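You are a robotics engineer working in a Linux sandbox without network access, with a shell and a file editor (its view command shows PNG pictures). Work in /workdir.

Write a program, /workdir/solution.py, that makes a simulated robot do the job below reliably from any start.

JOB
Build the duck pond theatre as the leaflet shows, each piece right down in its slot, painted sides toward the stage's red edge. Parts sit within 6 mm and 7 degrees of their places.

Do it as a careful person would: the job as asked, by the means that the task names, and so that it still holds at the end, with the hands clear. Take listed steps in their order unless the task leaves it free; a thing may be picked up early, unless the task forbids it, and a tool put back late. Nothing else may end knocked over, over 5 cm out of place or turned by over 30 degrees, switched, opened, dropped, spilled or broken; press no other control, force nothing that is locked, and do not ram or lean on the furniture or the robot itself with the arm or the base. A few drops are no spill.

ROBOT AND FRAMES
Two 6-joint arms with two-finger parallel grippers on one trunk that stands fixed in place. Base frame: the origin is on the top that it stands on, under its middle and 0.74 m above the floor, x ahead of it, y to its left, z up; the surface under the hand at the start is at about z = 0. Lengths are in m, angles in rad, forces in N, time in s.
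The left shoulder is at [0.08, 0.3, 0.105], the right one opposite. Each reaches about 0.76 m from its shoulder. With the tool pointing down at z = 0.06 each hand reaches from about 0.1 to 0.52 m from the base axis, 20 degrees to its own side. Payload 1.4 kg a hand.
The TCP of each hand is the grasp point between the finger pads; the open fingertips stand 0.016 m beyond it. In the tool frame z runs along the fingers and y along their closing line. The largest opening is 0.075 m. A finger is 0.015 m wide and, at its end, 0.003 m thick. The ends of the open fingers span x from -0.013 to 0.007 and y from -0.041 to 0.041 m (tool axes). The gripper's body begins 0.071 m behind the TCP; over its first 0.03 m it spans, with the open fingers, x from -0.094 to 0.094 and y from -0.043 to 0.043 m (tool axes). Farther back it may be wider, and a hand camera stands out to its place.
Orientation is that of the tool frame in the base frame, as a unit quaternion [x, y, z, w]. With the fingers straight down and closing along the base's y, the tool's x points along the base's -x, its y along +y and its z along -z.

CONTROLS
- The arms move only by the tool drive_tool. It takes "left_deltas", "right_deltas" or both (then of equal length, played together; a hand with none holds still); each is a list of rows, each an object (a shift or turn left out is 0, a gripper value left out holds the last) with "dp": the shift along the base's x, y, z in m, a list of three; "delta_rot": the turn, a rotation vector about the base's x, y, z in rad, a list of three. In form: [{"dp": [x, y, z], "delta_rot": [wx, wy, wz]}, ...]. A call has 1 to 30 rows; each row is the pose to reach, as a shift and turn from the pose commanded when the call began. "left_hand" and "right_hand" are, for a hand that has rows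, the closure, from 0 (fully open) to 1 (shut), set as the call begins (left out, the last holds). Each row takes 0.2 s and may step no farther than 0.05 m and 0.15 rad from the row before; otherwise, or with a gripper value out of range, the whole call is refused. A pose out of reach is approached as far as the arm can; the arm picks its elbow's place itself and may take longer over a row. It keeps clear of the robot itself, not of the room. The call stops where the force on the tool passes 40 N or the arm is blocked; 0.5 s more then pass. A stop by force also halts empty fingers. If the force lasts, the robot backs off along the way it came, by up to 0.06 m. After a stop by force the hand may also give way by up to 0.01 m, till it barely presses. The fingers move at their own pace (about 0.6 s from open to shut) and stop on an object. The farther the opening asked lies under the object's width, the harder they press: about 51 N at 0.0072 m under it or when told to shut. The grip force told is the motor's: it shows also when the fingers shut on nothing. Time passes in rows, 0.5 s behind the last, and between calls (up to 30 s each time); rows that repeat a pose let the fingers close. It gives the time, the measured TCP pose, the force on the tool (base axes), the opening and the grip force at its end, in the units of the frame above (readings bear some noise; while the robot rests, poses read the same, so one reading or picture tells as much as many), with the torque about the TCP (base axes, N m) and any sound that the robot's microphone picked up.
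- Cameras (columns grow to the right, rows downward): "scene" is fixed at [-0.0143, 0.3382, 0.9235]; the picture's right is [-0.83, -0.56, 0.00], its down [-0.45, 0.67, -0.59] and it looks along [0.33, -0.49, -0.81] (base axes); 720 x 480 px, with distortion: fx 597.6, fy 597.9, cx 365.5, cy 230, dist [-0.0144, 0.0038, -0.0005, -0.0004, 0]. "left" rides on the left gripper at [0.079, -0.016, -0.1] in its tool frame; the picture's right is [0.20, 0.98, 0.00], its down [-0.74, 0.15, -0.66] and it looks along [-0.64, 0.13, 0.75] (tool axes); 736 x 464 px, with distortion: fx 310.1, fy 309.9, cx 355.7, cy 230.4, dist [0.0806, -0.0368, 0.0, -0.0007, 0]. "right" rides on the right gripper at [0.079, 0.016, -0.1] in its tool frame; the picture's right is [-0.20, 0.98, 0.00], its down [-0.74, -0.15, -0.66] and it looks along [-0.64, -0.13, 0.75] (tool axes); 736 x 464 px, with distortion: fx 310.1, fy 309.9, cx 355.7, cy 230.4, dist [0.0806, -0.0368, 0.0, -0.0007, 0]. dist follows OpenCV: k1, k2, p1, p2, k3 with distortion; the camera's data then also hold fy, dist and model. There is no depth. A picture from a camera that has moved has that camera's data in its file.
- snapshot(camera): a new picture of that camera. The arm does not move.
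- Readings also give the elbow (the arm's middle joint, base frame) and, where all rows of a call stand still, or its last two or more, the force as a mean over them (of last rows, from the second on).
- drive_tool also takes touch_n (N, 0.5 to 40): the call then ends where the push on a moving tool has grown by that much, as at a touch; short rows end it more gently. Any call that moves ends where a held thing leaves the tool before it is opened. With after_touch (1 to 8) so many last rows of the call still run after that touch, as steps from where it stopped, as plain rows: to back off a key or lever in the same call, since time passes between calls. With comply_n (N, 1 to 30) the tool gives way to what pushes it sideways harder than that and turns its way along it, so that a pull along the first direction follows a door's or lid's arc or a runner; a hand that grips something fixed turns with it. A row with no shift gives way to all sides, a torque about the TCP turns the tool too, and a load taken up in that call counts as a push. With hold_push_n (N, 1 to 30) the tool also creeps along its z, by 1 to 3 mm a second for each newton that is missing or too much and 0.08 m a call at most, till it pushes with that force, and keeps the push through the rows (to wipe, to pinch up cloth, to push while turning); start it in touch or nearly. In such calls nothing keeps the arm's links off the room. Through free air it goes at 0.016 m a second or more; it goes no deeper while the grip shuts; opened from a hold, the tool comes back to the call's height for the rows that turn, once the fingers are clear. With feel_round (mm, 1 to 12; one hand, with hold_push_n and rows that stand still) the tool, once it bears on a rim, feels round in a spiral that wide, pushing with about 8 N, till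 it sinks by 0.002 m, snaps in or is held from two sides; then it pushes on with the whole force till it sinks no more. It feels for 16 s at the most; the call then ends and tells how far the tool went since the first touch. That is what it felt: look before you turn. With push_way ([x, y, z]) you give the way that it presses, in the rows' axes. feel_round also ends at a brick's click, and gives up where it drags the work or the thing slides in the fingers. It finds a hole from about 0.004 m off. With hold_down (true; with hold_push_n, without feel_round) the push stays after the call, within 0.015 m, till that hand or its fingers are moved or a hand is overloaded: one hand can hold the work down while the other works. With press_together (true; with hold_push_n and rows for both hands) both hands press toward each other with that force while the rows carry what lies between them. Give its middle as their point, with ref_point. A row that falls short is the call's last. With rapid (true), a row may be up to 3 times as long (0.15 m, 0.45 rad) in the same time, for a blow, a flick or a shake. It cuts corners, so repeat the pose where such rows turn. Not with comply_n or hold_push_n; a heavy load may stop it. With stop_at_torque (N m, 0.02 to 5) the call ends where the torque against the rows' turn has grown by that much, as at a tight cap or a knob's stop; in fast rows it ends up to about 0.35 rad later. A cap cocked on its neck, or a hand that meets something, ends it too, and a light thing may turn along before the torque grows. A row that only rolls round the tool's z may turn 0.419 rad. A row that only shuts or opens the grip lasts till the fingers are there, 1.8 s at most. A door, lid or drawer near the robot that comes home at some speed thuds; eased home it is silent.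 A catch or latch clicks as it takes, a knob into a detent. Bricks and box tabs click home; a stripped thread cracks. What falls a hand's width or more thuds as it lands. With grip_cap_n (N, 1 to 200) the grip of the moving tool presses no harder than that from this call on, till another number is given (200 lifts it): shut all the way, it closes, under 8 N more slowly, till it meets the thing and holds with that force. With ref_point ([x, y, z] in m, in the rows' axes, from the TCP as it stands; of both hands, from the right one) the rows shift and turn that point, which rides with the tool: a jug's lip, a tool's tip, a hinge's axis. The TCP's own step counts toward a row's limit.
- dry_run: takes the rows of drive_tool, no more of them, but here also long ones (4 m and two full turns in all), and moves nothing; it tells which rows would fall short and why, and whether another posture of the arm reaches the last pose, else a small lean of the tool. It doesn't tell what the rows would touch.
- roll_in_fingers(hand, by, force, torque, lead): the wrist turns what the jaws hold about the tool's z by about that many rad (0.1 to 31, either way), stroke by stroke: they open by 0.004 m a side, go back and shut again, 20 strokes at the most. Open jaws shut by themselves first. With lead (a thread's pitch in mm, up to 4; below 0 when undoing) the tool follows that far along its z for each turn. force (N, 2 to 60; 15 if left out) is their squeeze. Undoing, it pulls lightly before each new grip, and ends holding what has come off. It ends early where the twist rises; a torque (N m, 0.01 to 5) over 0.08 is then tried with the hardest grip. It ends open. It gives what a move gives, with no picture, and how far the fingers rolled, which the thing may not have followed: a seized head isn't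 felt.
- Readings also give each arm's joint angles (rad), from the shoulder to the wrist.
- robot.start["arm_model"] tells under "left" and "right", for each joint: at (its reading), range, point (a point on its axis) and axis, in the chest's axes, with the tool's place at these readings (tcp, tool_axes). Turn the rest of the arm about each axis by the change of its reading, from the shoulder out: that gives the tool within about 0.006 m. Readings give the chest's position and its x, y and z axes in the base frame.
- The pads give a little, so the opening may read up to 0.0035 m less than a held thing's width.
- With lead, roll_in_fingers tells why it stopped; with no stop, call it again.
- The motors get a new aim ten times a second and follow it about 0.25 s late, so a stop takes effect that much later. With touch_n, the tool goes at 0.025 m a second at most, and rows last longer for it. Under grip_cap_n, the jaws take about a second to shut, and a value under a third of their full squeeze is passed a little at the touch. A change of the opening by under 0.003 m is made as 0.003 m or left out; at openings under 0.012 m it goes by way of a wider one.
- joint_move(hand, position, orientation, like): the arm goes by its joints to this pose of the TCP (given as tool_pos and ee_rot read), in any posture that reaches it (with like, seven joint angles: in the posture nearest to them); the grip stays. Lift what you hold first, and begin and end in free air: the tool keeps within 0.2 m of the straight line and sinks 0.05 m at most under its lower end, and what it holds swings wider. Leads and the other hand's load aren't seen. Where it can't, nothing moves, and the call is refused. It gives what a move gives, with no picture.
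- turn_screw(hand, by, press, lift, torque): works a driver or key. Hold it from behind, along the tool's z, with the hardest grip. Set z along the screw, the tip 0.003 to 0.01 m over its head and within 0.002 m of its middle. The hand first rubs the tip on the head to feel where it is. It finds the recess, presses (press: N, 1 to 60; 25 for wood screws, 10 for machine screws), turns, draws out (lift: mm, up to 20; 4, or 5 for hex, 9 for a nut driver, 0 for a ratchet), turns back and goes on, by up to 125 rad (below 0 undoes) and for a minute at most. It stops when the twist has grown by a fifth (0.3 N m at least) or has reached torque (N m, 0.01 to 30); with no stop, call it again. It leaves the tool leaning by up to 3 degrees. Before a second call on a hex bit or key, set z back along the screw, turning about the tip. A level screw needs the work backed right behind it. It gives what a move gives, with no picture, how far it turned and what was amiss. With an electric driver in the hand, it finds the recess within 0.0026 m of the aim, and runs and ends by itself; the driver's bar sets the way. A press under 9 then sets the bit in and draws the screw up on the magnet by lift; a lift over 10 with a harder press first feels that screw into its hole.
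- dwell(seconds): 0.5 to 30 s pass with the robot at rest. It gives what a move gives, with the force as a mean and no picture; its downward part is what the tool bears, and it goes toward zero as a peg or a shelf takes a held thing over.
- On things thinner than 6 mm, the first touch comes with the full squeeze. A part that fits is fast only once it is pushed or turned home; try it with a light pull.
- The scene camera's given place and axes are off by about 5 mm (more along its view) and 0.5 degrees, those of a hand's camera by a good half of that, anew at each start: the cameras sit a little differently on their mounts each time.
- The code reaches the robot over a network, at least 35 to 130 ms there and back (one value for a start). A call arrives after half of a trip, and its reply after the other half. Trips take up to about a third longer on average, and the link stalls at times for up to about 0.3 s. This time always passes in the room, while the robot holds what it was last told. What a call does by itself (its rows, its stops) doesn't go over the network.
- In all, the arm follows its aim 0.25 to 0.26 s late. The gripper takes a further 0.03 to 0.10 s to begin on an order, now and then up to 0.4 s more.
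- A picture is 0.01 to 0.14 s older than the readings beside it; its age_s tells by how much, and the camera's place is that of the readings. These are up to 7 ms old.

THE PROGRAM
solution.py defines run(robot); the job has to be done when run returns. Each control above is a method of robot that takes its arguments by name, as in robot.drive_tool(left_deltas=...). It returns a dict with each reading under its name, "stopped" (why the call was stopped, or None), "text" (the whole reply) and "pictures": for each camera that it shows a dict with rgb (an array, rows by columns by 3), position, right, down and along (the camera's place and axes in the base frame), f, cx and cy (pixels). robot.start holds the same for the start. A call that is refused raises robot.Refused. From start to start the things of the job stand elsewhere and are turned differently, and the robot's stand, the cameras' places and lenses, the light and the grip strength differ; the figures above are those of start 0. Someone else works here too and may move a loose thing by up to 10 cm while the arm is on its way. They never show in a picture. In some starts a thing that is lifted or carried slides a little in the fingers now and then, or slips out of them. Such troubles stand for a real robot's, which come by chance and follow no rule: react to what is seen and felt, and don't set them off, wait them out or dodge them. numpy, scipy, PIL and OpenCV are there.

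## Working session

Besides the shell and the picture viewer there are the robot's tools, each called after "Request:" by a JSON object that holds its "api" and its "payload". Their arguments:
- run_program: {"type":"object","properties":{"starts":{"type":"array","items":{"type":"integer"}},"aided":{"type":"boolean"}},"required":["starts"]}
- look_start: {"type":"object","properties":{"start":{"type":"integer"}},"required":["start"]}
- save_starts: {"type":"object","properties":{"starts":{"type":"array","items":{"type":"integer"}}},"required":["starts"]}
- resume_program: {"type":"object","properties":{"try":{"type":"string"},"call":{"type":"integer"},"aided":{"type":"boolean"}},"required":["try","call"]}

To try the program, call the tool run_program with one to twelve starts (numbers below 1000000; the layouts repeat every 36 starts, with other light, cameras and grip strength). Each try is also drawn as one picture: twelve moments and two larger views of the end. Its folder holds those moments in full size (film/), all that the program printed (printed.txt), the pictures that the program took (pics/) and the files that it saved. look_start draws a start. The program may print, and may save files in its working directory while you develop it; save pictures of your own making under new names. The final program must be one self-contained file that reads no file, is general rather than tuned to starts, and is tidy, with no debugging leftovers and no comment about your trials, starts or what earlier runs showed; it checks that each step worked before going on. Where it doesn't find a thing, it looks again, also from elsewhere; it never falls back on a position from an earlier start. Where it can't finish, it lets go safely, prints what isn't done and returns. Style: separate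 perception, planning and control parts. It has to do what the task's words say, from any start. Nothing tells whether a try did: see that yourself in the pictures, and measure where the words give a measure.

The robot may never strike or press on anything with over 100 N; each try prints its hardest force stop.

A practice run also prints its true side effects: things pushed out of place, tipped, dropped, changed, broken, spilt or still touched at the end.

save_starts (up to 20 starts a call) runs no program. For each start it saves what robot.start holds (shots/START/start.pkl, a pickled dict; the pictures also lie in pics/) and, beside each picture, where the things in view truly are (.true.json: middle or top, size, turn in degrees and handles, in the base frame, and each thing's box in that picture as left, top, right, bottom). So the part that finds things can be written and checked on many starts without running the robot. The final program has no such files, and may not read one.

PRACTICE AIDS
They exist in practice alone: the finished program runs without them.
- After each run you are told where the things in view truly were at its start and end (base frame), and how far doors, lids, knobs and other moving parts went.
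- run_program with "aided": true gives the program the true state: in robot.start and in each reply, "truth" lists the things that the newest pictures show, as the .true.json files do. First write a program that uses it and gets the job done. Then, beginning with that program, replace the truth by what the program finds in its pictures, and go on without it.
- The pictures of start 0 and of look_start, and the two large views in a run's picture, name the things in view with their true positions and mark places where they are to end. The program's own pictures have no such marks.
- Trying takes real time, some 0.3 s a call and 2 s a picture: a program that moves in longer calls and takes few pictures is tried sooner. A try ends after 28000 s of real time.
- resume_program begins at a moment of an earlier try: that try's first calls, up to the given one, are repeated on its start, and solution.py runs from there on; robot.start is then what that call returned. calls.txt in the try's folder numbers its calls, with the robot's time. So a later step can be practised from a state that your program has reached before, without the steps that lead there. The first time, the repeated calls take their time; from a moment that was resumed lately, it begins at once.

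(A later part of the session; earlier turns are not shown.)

```bash
cd /workdir; cat solution.py; wc -l src/*.py; cat dev/rig.py dev/lib.py
```

```text
import sys; sys.path.insert(0,'/workdir/dev')
from rig import *
def job(b,spy):
    b.prepare()
    for p in b.world.pieces.values():
        S['width']=thickness(p); checkpoint(b,p.name)
        if not b.install(p):
            print('FAILED',p.name)
            if b.world.holder(p): break
    checkpoint(b,'end')
    for h in HANDS: b.park(h)
run=rigged(job)
    15 src/p0_head.py
   255 src/p1_geometry.py
   161 src/p2_kit.py
   124 src/p3_robot.py
   255 src/p4_edges.py
   125 src/p5_belief.py
   200 src/p6_eyes.py
   352 src/p7_plan.py
   175 src/p8_control.py
   275 src/p9_job.py
  1937 total
"""dev harness: logs calls, draws fits"""
import lib
from lib import *
import traceback
class Spy:
    def __init__(s,robot): s.r=robot; s.Refused=robot.Refused; s.start=robot.start; s.n=0; s.log=[]; s.last=robot.start; s.b=None; s.t=0; s.pic=None
    def __getattr__(s,name):
        def call(**kw):
            t=time.time(); r=getattr(s.r,name)(**kw); s.n+=1; s.t+=time.time()-t
            if name!='snapshot':
                s.last=r
                if r.get('stopped') or 'out of reach' in r['text']: print('!!',s.n,name,r.get('stopped'),[l for l in r['text'].split('\n') if ':' not in l[:24]])
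            else: s.pic=r
            s.log.append((name,kw,{k:v for k,v in r.items() if k not in('pictures','text')})); return r
        return call
S=dict(spy=None,views=[],quiet=False)
def SAY(tag,*a):
    print('  [%d] %s'%(S['spy'].n,tag),*[np.array2string(x*1000,precision=1) if isinstance(x,np.ndarray) and x.shape==(6,) and i==0 else np.array2string(x,precision=1) if isinstance(x,np.ndarray) else x for i,x in enumerate(a)],flush=True)
def REPORT(fit,attempt):
    spy=S['spy']; v=fit.views[0]; b=spy.b; n=spy.n
    sup=[fit.support(t) for t in fit.targets]; d=(fit.root@fit.state).reshape(-1,6)*1000
    txt='%d %s %s'%(n,v.camera,' '.join('%s:%d/%.2f'%(getattr(t,'name','b')[:5],*x) for t,x in zip(fit.targets,sup)))
    print('    look',txt,' '.join(np.array2string(x,precision=1).replace('  ',' ') for x in d),flush=True)
    os.makedirs('fits',exist_ok=True); cv2.imwrite('fits/%04d.jpg'%n,draw(v,fit.sets,2,flip=v.camera!='scene',text=txt,hid=True)[...,::-1],[1,80])
    be=b.belief; pic=spy.pic['pictures'][v.camera]
    if not os.path.exists('fits/%04d.png'%n): cv2.imwrite('fits/%04d.png'%n,pic['rgb'][...,::-1],[16,1])
    S['views'].append(dict(n=n,camera=v.camera,pose=v.pose.copy(),sup=sup,readings=dict(be.readings),gaps=dict(be.gaps),ways={k:x.copy() for k,x in be.ways.items()},
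        commands={h:a.command for h,a in b.arms.items()},pieces={k:p.pose.copy() for k,p in b.world.pieces.items()},stage=b.world.stage.pose.copy(),carriers=dict(be.carriers),targets=[getattr(t,'name',None) for t in fit.targets],
        tools={h:be.tool(h) for h in HANDS} if 'board' in be.blocks else None,pic={k:x for k,x in pic.items() if k!='rgb'}))
lib.SAY=SAY; lib.REPORT=REPORT
def rigged(job):
    def run(robot):
        spy=S['spy']=Spy(robot); t=time.time()
        try:
            spy.b=b=Builder(spy); job(b,spy)
        except Exception: traceback.print_exc(file=sys.stdout)
        finally:
            print('calls',spy.n,'real %.0f'%(time.time()-t),'in calls %.0f'%spy.t,'cpu %.0f'%time.process_time())
            pickle.dump(dict(log=spy.log,views=S['views']),open('log.pkl','wb'))
    return run
def folder(run,st='*'): return sorted(glob.glob('/workdir/runs/%03d_start%s'%(run,st)))[0]
class Pic(dict):
    def __missing__(s,k):
        if k!='rgb': raise KeyError(k)
        return cv2.imread(s.path)[...,::-1]
def load(run,st='*'):
    f=folder(run,st); d=pickle.load(open(f+'/log.pkl','rb'))
    for v in d['views']:
        if 'rgb' in v['pic']: v['pic']['rgb']=cv2.imdecode(v['pic']['rgb'],1)
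        else: v['pic']=Pic(v['pic']); v['pic'].path=f+'/fits/%04d.png'%v['n']
    return d
def checkpoint(b,tag):
    os.makedirs('state',exist_ok=True)
    pickle.dump(dict(belief=b.belief.__dict__,lost={k:p.lost for k,p in b.world.pieces.items()},arms={h:(a.command,a.extra) for h,a in b.arms.items()}),open('state/%04d.pkl'%S['spy'].n,'wb'))
    print('== [%d] %s t=%.0f cpu=%.0f'%(S['spy'].n,tag,S['spy'].last['time_s'],time.process_time()),flush=True)
    pickle.dump(dict(log=S['spy'].log,views=S['views']),open('log.pkl','wb'))
def restore(b,run,st,n):
    d=pickle.load(open(folder(run,st)+'/state/%04d.pkl'%n,'rb')); b.belief.__dict__.update(d['belief'])
    for k,p in b.world.pieces.items(): p.lost=d['lost'][k]
    for h,a in b.arms.items(): a.command,a.extra=d['arms'][h]
    b.world.update()
import os; os.environ["OPENBLAS_NUM_THREADS"]=os.environ["OMP_NUM_THREADS"]="1"
import glob,pickle,json,os,sys,time
_src="".join(open(f).read()+"\n\n" for f in sorted(glob.glob("/workdir/src/p*.py")))
if open('/workdir/dev/_all.py').read()!=_src: open('/workdir/dev/_all.py','w').write(_src)
exec(compile(_src,'/workdir/dev/_all.py','exec'))
np.set_printoptions(precision=4,suppress=True,linewidth=180)
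def save(n,im): cv2.imwrite('/workdir/pics/'+n+'.png',np.ascontiguousarray(np.clip(im,0,255).astype(np.uint8)[...,::-1]))
def start(n): return pickle.load(open(f'/workdir/shots/{n}/start.pkl','rb'))
def truth(n): return json.load(open(f'/workdir/shots/{n}/pics/000_scene.true.json'))['things']
def stage_xy(n):
    t=[x for x in truth(n) if x['name']=='sky flat'][0]['centre']
    return np.array([t[0]-0.182,t[1]-0.267])
def draw(view,sets,sc=1,flip=True,text='',hid=True):
    im=view.image.copy()
    if hid: m=view.cover<9; im[m]=im[m]*0.75+[0,0,40]
    im=cv2.resize(im,None,fx=sc,fy=sc,interpolation=cv2.INTER_CUBIC); im=np.clip(im,0,255).astype(np.uint8)
    for e in sets:
        if e.view is not view: continue
        px=view.project(e.points()); m=e.misses if e.misses is not None else np.zeros(len(e))
        for p,k in zip(px,m):
            cv2.circle(im,tuple(np.round(((p+.5)*sc-.5)*16).astype(int)),14,(0,0,255) if k<1 else (255,0,0),-1,cv2.LINE_AA,4)
    if flip: im=np.ascontiguousarray(im[::-1,::-1])
    cv2.putText(im,text,(5,18),0,0.55,(255,0,255),2)
    return im
def grid(ims,cols):
    ims=[cv2.resize(i,ims[0].shape[1::-1]) for i in ims]
    while len(ims)%cols: ims.append(ims[0]*0)
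    return np.vstack([np.hstack(ims[i:i+cols]) for i in range(0,len(ims),cols)])
def ortho(view,o,u,v,w,h,scene=None):
    j,i=np.meshgrid(np.arange(w),np.arange(h))
    P=(np.array(o)+j[...,None]*np.array(u)+i[...,None]*np.array(v)).reshape(-1,3)
    m=view.project(P).reshape(h,w,2).astype(np.float32); ok=view.shows(P,1).reshape(h,w)
    return cv2.remap(view.image,m[...,0],m[...,1],cv2.INTER_CUBIC),ok
FITS=[]
def REPORT(fit,attempt): FITS.append(fit)
class Still:
    def __init__(s,st): s.start=st
    def snapshot(s,camera): return s.start
def reads(belief,r):
    for h in HANDS: belief.read(h,CHAINS[h].solve(pose(r[h+'_tool_pos'],Rotation.from_quat(r[h+'_ee_rot']).as_matrix())),r[h+'_finger_gap'])
```

```bash
cd /workdir; cat src/p9_job.py
```

```text
# ======================================================================================
# The job
# ======================================================================================


class Builder:
    PARKED = np.array([-0.75, -0.35, 1.45, 1.1, 1.57, 0.0])
    ROUGHLY = np.diag([1, 1, 0.5, 0.05, 0.05, 0.05])
    FEELERS = np.array([(0, 0), (0, 0), (1, 0), (-1, 0), (0, 1.3), (0, -1.3)]) * MM

    def __init__(self, robot):
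        self.robot, self.world = robot, World()
        self.belief, self.eyes = self.world.belief, Eyes(robot, self.world)
        self.arms = {hand: Arm(robot, hand, self.belief) for hand in HANDS}
        self.rng = np.random.default_rng(1)

    # Moving about

    def space(self, hand, **options):
        held = self.world.held_by(hand)
        return Space(self.world, hand, self.arms[hand].gap, held, held and self.belief[held.name], **options)

    def go(self, hand, q):
        if q is None or np.isnan(q).any():
            raise Trouble("the %s arm does not reach" % hand)
        space = self.space(hand)
        path = Router(space, self.belief.joints(hand), q, self.rng).route()
        if path is None:
            raise Trouble("no free path for the %s arm" % hand)
        self.arms[hand].travel(space, path)

    def park(self, hand):
        if np.abs(self.belief.joints(hand) - self.PARKED).max() > 0.15:
            self.go(hand, self.PARKED)

    def withdraw(self, hand, space):
        """Draws open fingers off what is between them."""
        arm, space.LEAST_MARGIN = self.arms[hand], 0.01
        out = space.way_out(arm.tool)[0]
        arm.glide(shifted(arm.tool, -0.035 * arm.tool[:3, 2] if out is None else out))

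    # Looking

    def look(self, camera, *pieces):
        sight = self.eyes.look(camera, *pieces)
        if sight.get(self.world.stage) is False:
            SAY("stage missed")
            self.belief.loosen("stage", 60 * World.BRUSHED)
            sight = self.eyes.look(camera, *pieces)
        return sight

    def watch(self, hand, points, facing, pieces=(), **options):
        """Moves a hand to where it sees the points, and looks."""
        self.go(hand, choose_view(self.world, self.space(hand), hand, points, facing, self.rng, **options))
        return self.look(hand, *pieces)

    def prepare(self):
        if not self.eyes.find_board():
            raise Trouble("the stage is not in sight")
        for hand, arm in self.arms.items():
            arm.anchor()
            self.eyes.calibrate_mount(hand)
            arm.glide(shifted(arm.tool, 0.03 * UP), 0.02)
            self.park(hand)
        for hand, arm in self.arms.items():
            side = -CHAINS[hand].side
            for (x, y), (u, v), distance in (((0.03, 0.12), (-0.3, 0.2), 0.33), ((0, 0), (0, 1), 0.25), ((0.03, 0.2), (-0.8, -0.3), 0.25)):
                spots = np.array(list(itertools.product((-0.08, 0, 0.08), (-0.1, 0, 0.1), [0.03]))) + (x, side * y, 0)
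                self.watch(hand, spots, (u, side * v, 1), distance=distance, room=0.039)
                if arm.gap > 0.05:
                    arm.grip(0.014, 5)
                    self.eyes.calibrate_mount(hand)
            self.park(hand)

    def feel(self, piece):
        """Makes sure by the gap between the fingers that the piece is still there."""
        hand = self.world.holder(piece)
        if self.arms[hand].gap < 0.0015:
            self.belief.hand_over(piece.name, None)
            piece.lost = True
            raise Trouble("the %s has slipped out of the %s hand" % (piece.name, hand))

    def check_grip(self, piece):
        """Finds how the piece sits in its hand now, with the other hand's camera and its own."""
        hand, near = self.world.holder(piece), (piece, *self.world.bearers(piece))
        for slide, facing in ((0.006, (-1, 0, 0.3)), (0.012, (-1, 0, 1)), (0.015, (1, 0, 1))):
            self.feel(piece)
            self.belief.let_slip(piece.name, spread(slide, 0, slide, 0, 10 * slide, 0))
            self.world.update()
            points = carry(piece.pose, piece.shape.points[piece.shape.rank < 40 / len(piece.shape.rank)])
            if self.watch(other(hand), points, piece.pose[:3, :3] @ facing, near).get(piece):
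                self.look(hand, *near)
                return
        raise Trouble("the %s is not to be seen in the hand" % piece.name)

    def look_both(self, piece):
        near = (piece, *self.world.bearers(piece))
        sights = [self.look(hand, *near).get(piece) for hand in sorted(HANDS, key=lambda hand: hand == self.world.holder(piece))]
        return any(sights)

    # Taking

    def close_on(self, piece, grasp):
        hand, arm = grasp.hand, self.arms[grasp.hand]
        if abs(arm.gap - grasp.width - Grasp.OPENING) > 0.0025:
            arm.grip(grasp.width + Grasp.OPENING)
        space, planned = self.space(hand), piece.pose
        space.LEAST_MARGIN = 0.02
        out = space.way_out(planned @ grasp.tool)[0]
        if out is None:
            raise Trouble("no way for the fingers to the %s" % piece.name)
        self.go(hand, space.solve(shifted(planned @ grasp.tool, out)))
        if self.look(hand, piece).get(piece) is False or np.linalg.norm(piece.pose[:3, 3] - planned[:3, 3]) > 0.012:
            raise Trouble("the %s is not where it was" % piece.name)
        weights = np.diag([0.5, 1, 0.5, 0.03, 0.03, 0.03]) @ np.kron(np.eye(2), arm.tool[:3, :3].T)
        arm.settle(shifted(piece.pose @ grasp.tool, out), weights, 0.002, tries=2)
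        arm.glide(piece.pose @ grasp.tool)
        self.look(hand, piece)
        arm.settle(piece.pose @ grasp.tool, weights, 0.001, tries=3)
        arm.grip(0, 6)
        SAY("shut", difference(arm.tool, piece.pose @ grasp.tool), arm.gap)
        if not -0.004 < arm.gap - grasp.width < 0.002 or arm.gap < 0.0015:
            raise Trouble("the fingers have missed the %s" % piece.name)

    def take(self, piece, grasp):
        arm = self.arms[grasp.hand]
        self.park(other(grasp.hand))
        self.close_on(piece, grasp)
        self.belief.loosen(piece.name, World.IN_SLOT)
        self.belief.hand_over(piece.name, grasp.hand)
        lifted = shifted(arm.tool, (piece.part.gates[0, 0] + 0.008) * UP)
        arm.glide(lifted, 0.003)
        if arm.tool[2, 3] < lifted[2, 3] - 0.003:
            arm.glide(shifted(lifted, 0.002 * UP), 0.003)
        self.belief.loosen("board", spread(0.0002, 0.0002, 0, 0, 0, 0.0005))
        self.belief.lay_flat(piece.name)
        self.belief.let_slip(piece.name, spread(0.002, 0, 0.002, 0, 0.02, 0))
        self.feel(piece)
        self.look(grasp.hand, piece)
        SAY("grip", difference(self.belief[piece.name], inverse(grasp.tool)))

    def pass_on(self, piece, grasp):
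        giver = self.arms[other(grasp.hand)]
        self.park(grasp.hand)
        self.go(giver.hand, grasp.offer)
        self.check_grip(piece)
        self.close_on(piece, grasp)
        self.feel(piece)
        self.belief.hand_over(piece.name, grasp.hand)
        giver.grip(giver.gap + Grasp.OPENING + 0.001, 4)
        self.belief.lay_flat(piece.name)
        self.withdraw(giver.hand, self.space(giver.hand))
        self.park(giver.hand)

    # Setting in

    def tool_for(self, piece, height, offset=0.0):
        return self.world.goal(piece) @ piece.part.way_in(height, offset) @ inverse(self.belief[piece.name])

    def bring(self, piece):
        """Carries the piece to the roomiest height from which it can sink straight to its seat."""
        hand, (gate, offset) = self.world.holder(piece), piece.part.gates[0]
        space, yielding = self.space(hand, alone=True), self.space(hand, alone=True).near_seat(self.world, piece)
        space.LEAST_MARGIN = yielding.LEAST_MARGIN = 0.02
        q = space.solve(np.array([self.tool_for(piece, gate + rise, offset) for rise in np.arange(0.006, 0.06, 0.004)]))
        room = np.where(np.minimum.accumulate(yielding.clearance(q)) > -0.002, np.minimum(space.clearance(q), 0.022), -1)
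        self.park(other(hand))
        self.go(hand, q[np.argmax(room - 1e-4 * np.arange(len(q)))])

    def pass_gate(self, piece, gate, offset):
        """Lines the piece up over a gate and lets it plunge through; where it catches, lifts it and aims anew."""
        arm, part, tip = self.arms[self.world.holder(piece)], piece.part, pose((0, 0, -gate))

        def height():
            return self.world.offsets(piece)[:, 2].max()

        for attempt, feeler in enumerate(self.FEELERS):
            arm.settle(self.tool_for(piece, gate + 0.004, offset), self.ROUGHLY, 0.002, tries=2)
            self.feel(piece)
            self.belief.let_slip(piece.name, spread(0.001, 0.0001, 0.001, 0.002, 0.01, 0.002))
            for bearer in self.world.bearers(piece):
                self.belief.loosen(bearer.name, 0.3 * World.IN_SLOT)
            if not self.look_both(piece):
                raise Trouble("the %s has moved in the fingers" % piece.name)
            point = self.belief[piece.name] @ tip
            way = arm.rates(point) @ arm.plunge_step(point, 0.009)
            way /= -way[2]
            entry = shifted(self.world.goal(piece) @ part.way_in(gate - 0.001, offset) @ tip, (*feeler, 0))
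            weights = np.diag([1, 0.8, 0.2, max(0.02, 0.3 * part.span), 0.02, max(0.015, part.span)])
            weights[:2, 2] = weights.diagonal()[:2] * way[:2]
            arm.settle(nudged(entry, -0.0045 * way), weights, 0.0006, point, 6)
            arm.plunge(arm.plunge_step(point, max(height() - gate + 0.0055, 0.005)))
            SAY("plunged", self.world.offsets(piece).ravel(), attempt)
            if height() > gate - 0.003:
                arm.glide(self.tool_for(piece, gate - 0.007, offset), 0.003)
                SAY("pushed", self.world.offsets(piece).ravel())
            self.belief.loosen("stage", World.BRUSHED)
            if height() < gate - 0.0025:
                return
        raise Trouble("the %s does not go in" % piece.name)

    def set_in(self, piece):
        hand = self.world.holder(piece)
        arm = self.arms[hand]
        self.bring(piece)
        self.check_grip(piece)
        if not can_set_in(self.world, piece):
            return
        for gate, offset in piece.part.gates:
            self.pass_gate(piece, gate, offset)
        arm.glide(self.tool_for(piece, 0), 0.003)
        self.belief.let_slip(piece.name, spread(0.002, 0.0003, 0.002, 0.01, 0.02, 0.01))
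        for bearer in self.world.bearers(piece):
            self.belief.loosen(bearer.name, World.IN_SLOT)
        seen = self.look_both(piece)
        SAY("sunk", self.world.offsets(piece).ravel(), seen)
        if not seen or not self.world.is_seated(piece, piece.part.gates[-1, 0] - 0.003):
            raise Trouble("the %s is not down in its seat" % piece.name)
        self.belief.hand_over(piece.name, "stage")
        arm.grip(thickness(piece) + Grasp.RELEASE, 4)
        self.withdraw(hand, self.space(hand).near_seat(self.world, piece))
        self.belief.loosen("stage", World.BRUSHED)
        self.belief.loosen(piece.name, spread(0.001, 0.001, 0.003, 0.02, 0.025, 0.01))
        for bearer in self.world.bearers(piece):
            self.belief.loosen(bearer.name, World.IN_SLOT)
        seen = self.look_both(piece)
        SAY("left", self.world.offsets(piece).ravel(), seen)

    # The whole

    def come_clear(self):
        """After a step has failed: lifts what is held out of its slot and draws empty hands back."""
        for arm in self.arms.values():
            if arm.command is None:
                arm.anchor()
        for hand, arm in sorted(self.arms.items(), key=lambda item: bool(self.world.held_by(item[0]))):
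            space = self.space(hand)
            space.LEAST_MARGIN = 0
            if self.world.held_by(hand):
                room = space.clearance(space.line(arm.tool, 0.04 * UP))
                arm.glide(shifted(arm.tool, 0.004 * np.argmax(np.minimum(room, 0.006)) * UP), 0.003)
            elif space.clearance(self.belief.joints(hand)[None])[0] < 0.006:
                arm.grip(arm.gap + 0.006 if arm.gap < 0.02 else None, 4)
                self.withdraw(hand, self.space(hand))

    def advance(self, piece):
        """Does the next thing that the piece needs."""
        self.world.update()
        if piece.lost:
            raise Trouble("the %s is lost" % piece.name)
        if self.world.holder(piece) and can_set_in(self.world, piece):
            return self.set_in(piece)
        grasp = choose_grasp(self.world, piece, self.rng)
        if grasp is None:
            raise Trouble("no way to grasp the %s" % piece.name)
        SAY("grasp", piece.name, grasp.hand, grasp.tool[:3, 2], carry(grasp.tool, PINCH) * 1000)
        return self.pass_on(piece, grasp) if self.world.holder(piece) else self.take(piece, grasp)

    def is_done(self, piece):
        return not piece.lost and not self.world.holder(piece) and self.world.is_seated(piece)

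    def install(self, piece):
        troubled = False
        for _ in range(10):
            if self.is_done(piece):
                break
            try:
                if troubled:
                    self.come_clear()
                self.advance(piece)
                troubled = False
            except (Trouble, self.robot.Refused) as trouble:
                print("Trying again:", trouble)
                troubled = True
        return self.is_done(piece)
```

```bash
cd /workdir; cat src/p8_control.py
```

```text
# ======================================================================================
# Control
# ======================================================================================


class Trouble(Exception):
    """A step did not work."""


def read_joints(reply, hand):
    """The joint angles are told coarsely, so they are refined by the tool's pose. The third of seven is not a joint."""
    chain, q = CHAINS[hand], np.delete(reply[hand + "_joint angles"], 2)
    tool = pose(reply[hand + "_tool_pos"], Rotation.from_quat(reply[hand + "_ee_rot"]).as_matrix())
    rates, noise = chain.rates(q), spread([0.17] * 3, [1] * 3)
    return q + rates.T @ np.linalg.solve(rates @ rates.T + noise, difference(tool, chain.tool(q)))


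def damped_step(rates, wanted, chosen):
    """The step of the chosen joints that comes nearest to the wanted change."""
    rates = rates * chosen
    return np.linalg.solve(rates.T @ rates + 1e-4 * np.eye(6), rates.T @ wanted)


class Arm:
    """Drives one arm. A moving joint trails its command by a lead that grows with its load. A resting joint sticks
    till the command is half as far ahead again, so it cannot make a step much smaller than its lead."""
    LEAD = np.array([0.0045, 0.003, 0.013, 0.008, 0.008, 0.0085])
    LEAD_PER_LOAD = np.array([0, 0.0018, 0, 0.008, 0.018, 0])
    LEAST_STEP = 0.8

    def __init__(self, robot, hand, belief):
        self.robot, self.hand, self.belief, self.chain = robot, hand, belief, CHAINS[hand]
        self.command, self.extra = None, {1: np.zeros(6), -1: np.zeros(6)}
        self._note(robot.start)

    @property
    def reading(self):
        return self.belief.readings[self.hand]

    @property
    def gap(self):
        return self.belief.gaps[self.hand]

    @property
    def tool(self):
        return self.belief.tool(self.hand)

    def _note(self, reply):
        for hand in HANDS:
            self.belief.read(hand, read_joints(reply, hand), reply[hand + "_finger_gap"])

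    def _friction(self, q):
        return self.LEAD + self.LEAD_PER_LOAD * np.abs(self.chain.load(q))

    def _lead(self, q, ways):
        return ways * self._friction(q) + np.abs(ways) * np.where(ways > 0, self.extra[1], self.extra[-1])

    def _learn(self, ways):
        """Corrects the leads of the joints that have just moved freely these ways."""
        surprise = self.command - self.reading - self._lead(self.reading, ways)
        for way in (1, -1):
            self.extra[way] += 0.6 * np.where(ways == way, np.clip(surprise, -0.008, 0.008), 0)

    def anchor(self):
        """Makes the present pose the commanded one, which the robot does not tell."""
        q = np.clip(self.reading, self.chain.LOW + 0.01, self.chain.HIGH - 0.01)
        tool = self.chain.tool(q)
        self._note(self.robot.joint_move(hand=self.hand, position=tool[:3, 3].tolist(), like=np.insert(q, 2, 0).tolist(),
                                         orientation=Rotation.from_matrix(tool[:3, :3]).as_quat().tolist()))
        self.command = q

    def send(self, commands, gap=None):
        """Plays commanded joint angles, one set a row; a step that is too long for a row takes several."""
        options = {} if gap is None else {self.hand + "_hand": float(np.clip(1 - gap / WIDEST_GAP, 0, 1))}
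        rows = [self.command]
        for q in np.clip(commands, self.chain.LOW + 0.004, self.chain.HIGH - 0.004):
            step = difference(self.chain.tool(q), self.chain.tool(rows[-1]))
            count = int(max(np.linalg.norm(step[:3]) / 0.044, np.linalg.norm(step[3:]) / 0.135)) + 1
            rows += list(np.linspace(rows[-1], q, count + 1)[1:])
        for first in range(1, len(rows), 30):
            part, origin, self.command = rows[first:first + 30], self.chain.tool(self.command), None
            steps = [difference(tool, origin) for tool in self.chain.tool(part)]
            deltas = [{"dp": step[:3].tolist(), "delta_rot": step[3:].tolist()} for step in steps]
            reply = self.robot.drive_tool(**{self.hand + "_deltas": deltas}, **options)
            self._note(reply)
            if reply["stopped"] or "out of reach" in reply["text"]:
                raise Trouble("the %s arm stopped: %s" % (self.hand, reply["stopped"] or "out of reach"))
            self.command = part[-1]

    def grip(self, gap, rows=3):
        self.send([self.command] * rows, gap)

    def travel(self, space, path):
        """Follows a path of true joint angles, slowly where there is little room."""
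        self.extra = {way: 0.6 * extra for way, extra in self.extra.items()}
        rows = []
        for a, b in zip(path, path[1:]):
            q = np.linspace(a, b, 60)
            tools = self.chain.tool(q)
            shift = np.linalg.norm(np.diff(tools[:, :3, 3], axis=0), axis=1)
            swing = np.linalg.norm(np.diff(tools[:, :3, :3], axis=0), axis=(1, 2)) / np.sqrt(2)
            pace = np.clip(0.9 * minimum_filter1d(space.clearance(q), 9)[1:], 0.007, 0.032)
            times = np.r_[0, np.cumsum(np.maximum(shift, 0.26 * swing) / pace)]
            marks = np.interp(np.linspace(0, times[-1], int(times[-1]) + 2)[1:], times, np.linspace(0, 1, 60))
            q, ways = a + (b - a) * np.r_[marks, 1, 1][:, None], np.sign(b - a)
            rows += list(q - self.belief.joint_errors(self.hand, q, ways) + self._lead(q, ways))
        self.send(rows + rows[-1:])
        self.belief.ways[self.hand] = ways

    def glide(self, tool, pace=0.006):
        """Moves the tool in a straight line to a pose in the board's frame. Tells the ways of the joints that slid."""
        start, before = self.tool, self.reading
        step = difference(tool, start)
        count = int(max(np.linalg.norm(step[:3]), 0.2 * np.linalg.norm(step[3:])) / pace) + 1
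        line = np.array([nudged(start, step * part) for part in np.linspace(0, 1, count + 1)])
        path = self.chain.solve(inverse(self.belief.stand(self.hand)) @ line)
        if np.isnan(path).any():
            raise Trouble("the %s arm does not reach" % self.hand)
        ways, rows = self.belief.ways[self.hand].copy(), []
        moving = np.abs(path - path[0]).max(0) > 0.15 * self._friction(before)
        for last, q in zip(path, path[1:]):
            ways = np.where(moving & (np.abs(q - last) > 1e-4), np.sign(q - last), ways)
            aim = q - self.belief.joint_errors(self.hand, q - (path[0] - before), ways)
            rows.append(np.where(moving, aim + self._lead(aim, np.sign(ways)), self.command))
        self.send([rows[0] - 0.8 * moving * (path[1] - path[0])] + rows + rows[-1:] * 2)
        return np.where(moving & (ways * (self.reading - before) > 0.004), np.sign(ways), 0)

    def rates(self, point):
        """How a frame that rides with the tool shifts and turns with each joint, in the board's frame."""
        q, stand = self.belief.joints(self.hand), self.belief.stand(self.hand)
        moved = stand @ self.chain.tool(q + 1e-5 * np.eye(6)) @ point
        return np.array([difference(frame, self.tool @ point) for frame in moved]).T / 1e-5

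    def _trim(self, point, miss, weights):
        """One small correction by as few joints as serve. Those with too small a step to make back off first, upward."""
        rates, friction, wanted = self.rates(point), self._friction(self.reading), -weights @ miss
        weighted = weights @ rates
        scatter = np.square(0.1 * friction * np.linalg.norm(weighted, axis=0))
        steps = [damped_step(weighted, wanted, np.array(chosen)) for chosen in itertools.product((0, 1), repeat=6)][1:]
        step = min(steps, key=lambda s: np.square(weighted @ s - wanted).sum() + scatter[s != 0].sum() + 1e-4 * s @ s)
        small = np.abs(step) < self.LEAST_STEP * friction
        ways = np.where(small & (np.abs(rates[2]) > 0.05), -np.sign(rates[2]) * (step != 0), np.sign(step))
        slack = np.where(ways == 0, self.belief.ways[self.hand], ways)
        aim = self.belief.joints(self.hand) + step - self.belief.joint_errors(self.hand, self.reading, slack)
        back = ways * (np.minimum(ways * aim, ways * self.reading) - self.LEAST_STEP * friction) + self._lead(aim, -ways)
        ahead = np.where(ways == 0, self.command, aim + self._lead(aim, ways))
        self.send([np.where(small & (ways != 0), back, ahead)] * 3 + [ahead] * 4)
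        self.belief.ways[self.hand] = slack
        return ways

    def settle(self, aim, weights, tolerance, point=np.eye(4), tries=5):
        """Brings a frame that rides with the tool to the aim, till the weighted miss is within the tolerance."""
        for _ in range(tries):
            miss = difference(self.tool @ point, aim)
            if np.linalg.norm(weights @ miss) < tolerance:
                break
            far = np.linalg.norm(miss[:3]) > 0.005 or np.linalg.norm(miss[3:]) > 0.04
            self._learn(self.glide(aim @ inverse(point)) if far else self._trim(point, miss, weights))
            SAY("settle", difference(self.tool @ point, aim), "glide" if far else "trim")

    def plunge_step(self, point, depth):
        """A step about straight down in which every joint either moves enough to slide or stays."""
        weights, least = np.array([1, 1, 4, 0.04, 0.04, 0.04]), self.LEAST_STEP * self._friction(self.reading)
        rates, chosen = weights[:, None] * self.rates(point), np.ones(6, bool)
        while True:
            step = damped_step(rates, weights * (0, 0, -depth, 0, 0, 0), chosen)
            sizes = np.where(chosen, np.abs(step) / least, np.inf)
            if sizes.min() > 1 or chosen.sum() == 1:
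                return step
            chosen[sizes.argmin()] = False

    def plunge(self, step):
        ways = np.sign(step)
        ready = self.reading + np.where(ways == 0, 0.4 * (self.command - self.reading), self._lead(self.reading, ways))
        self.send([ready - 0.2 * ways * self._friction(self.reading)] * 2 + [ready + step] * 4)
```

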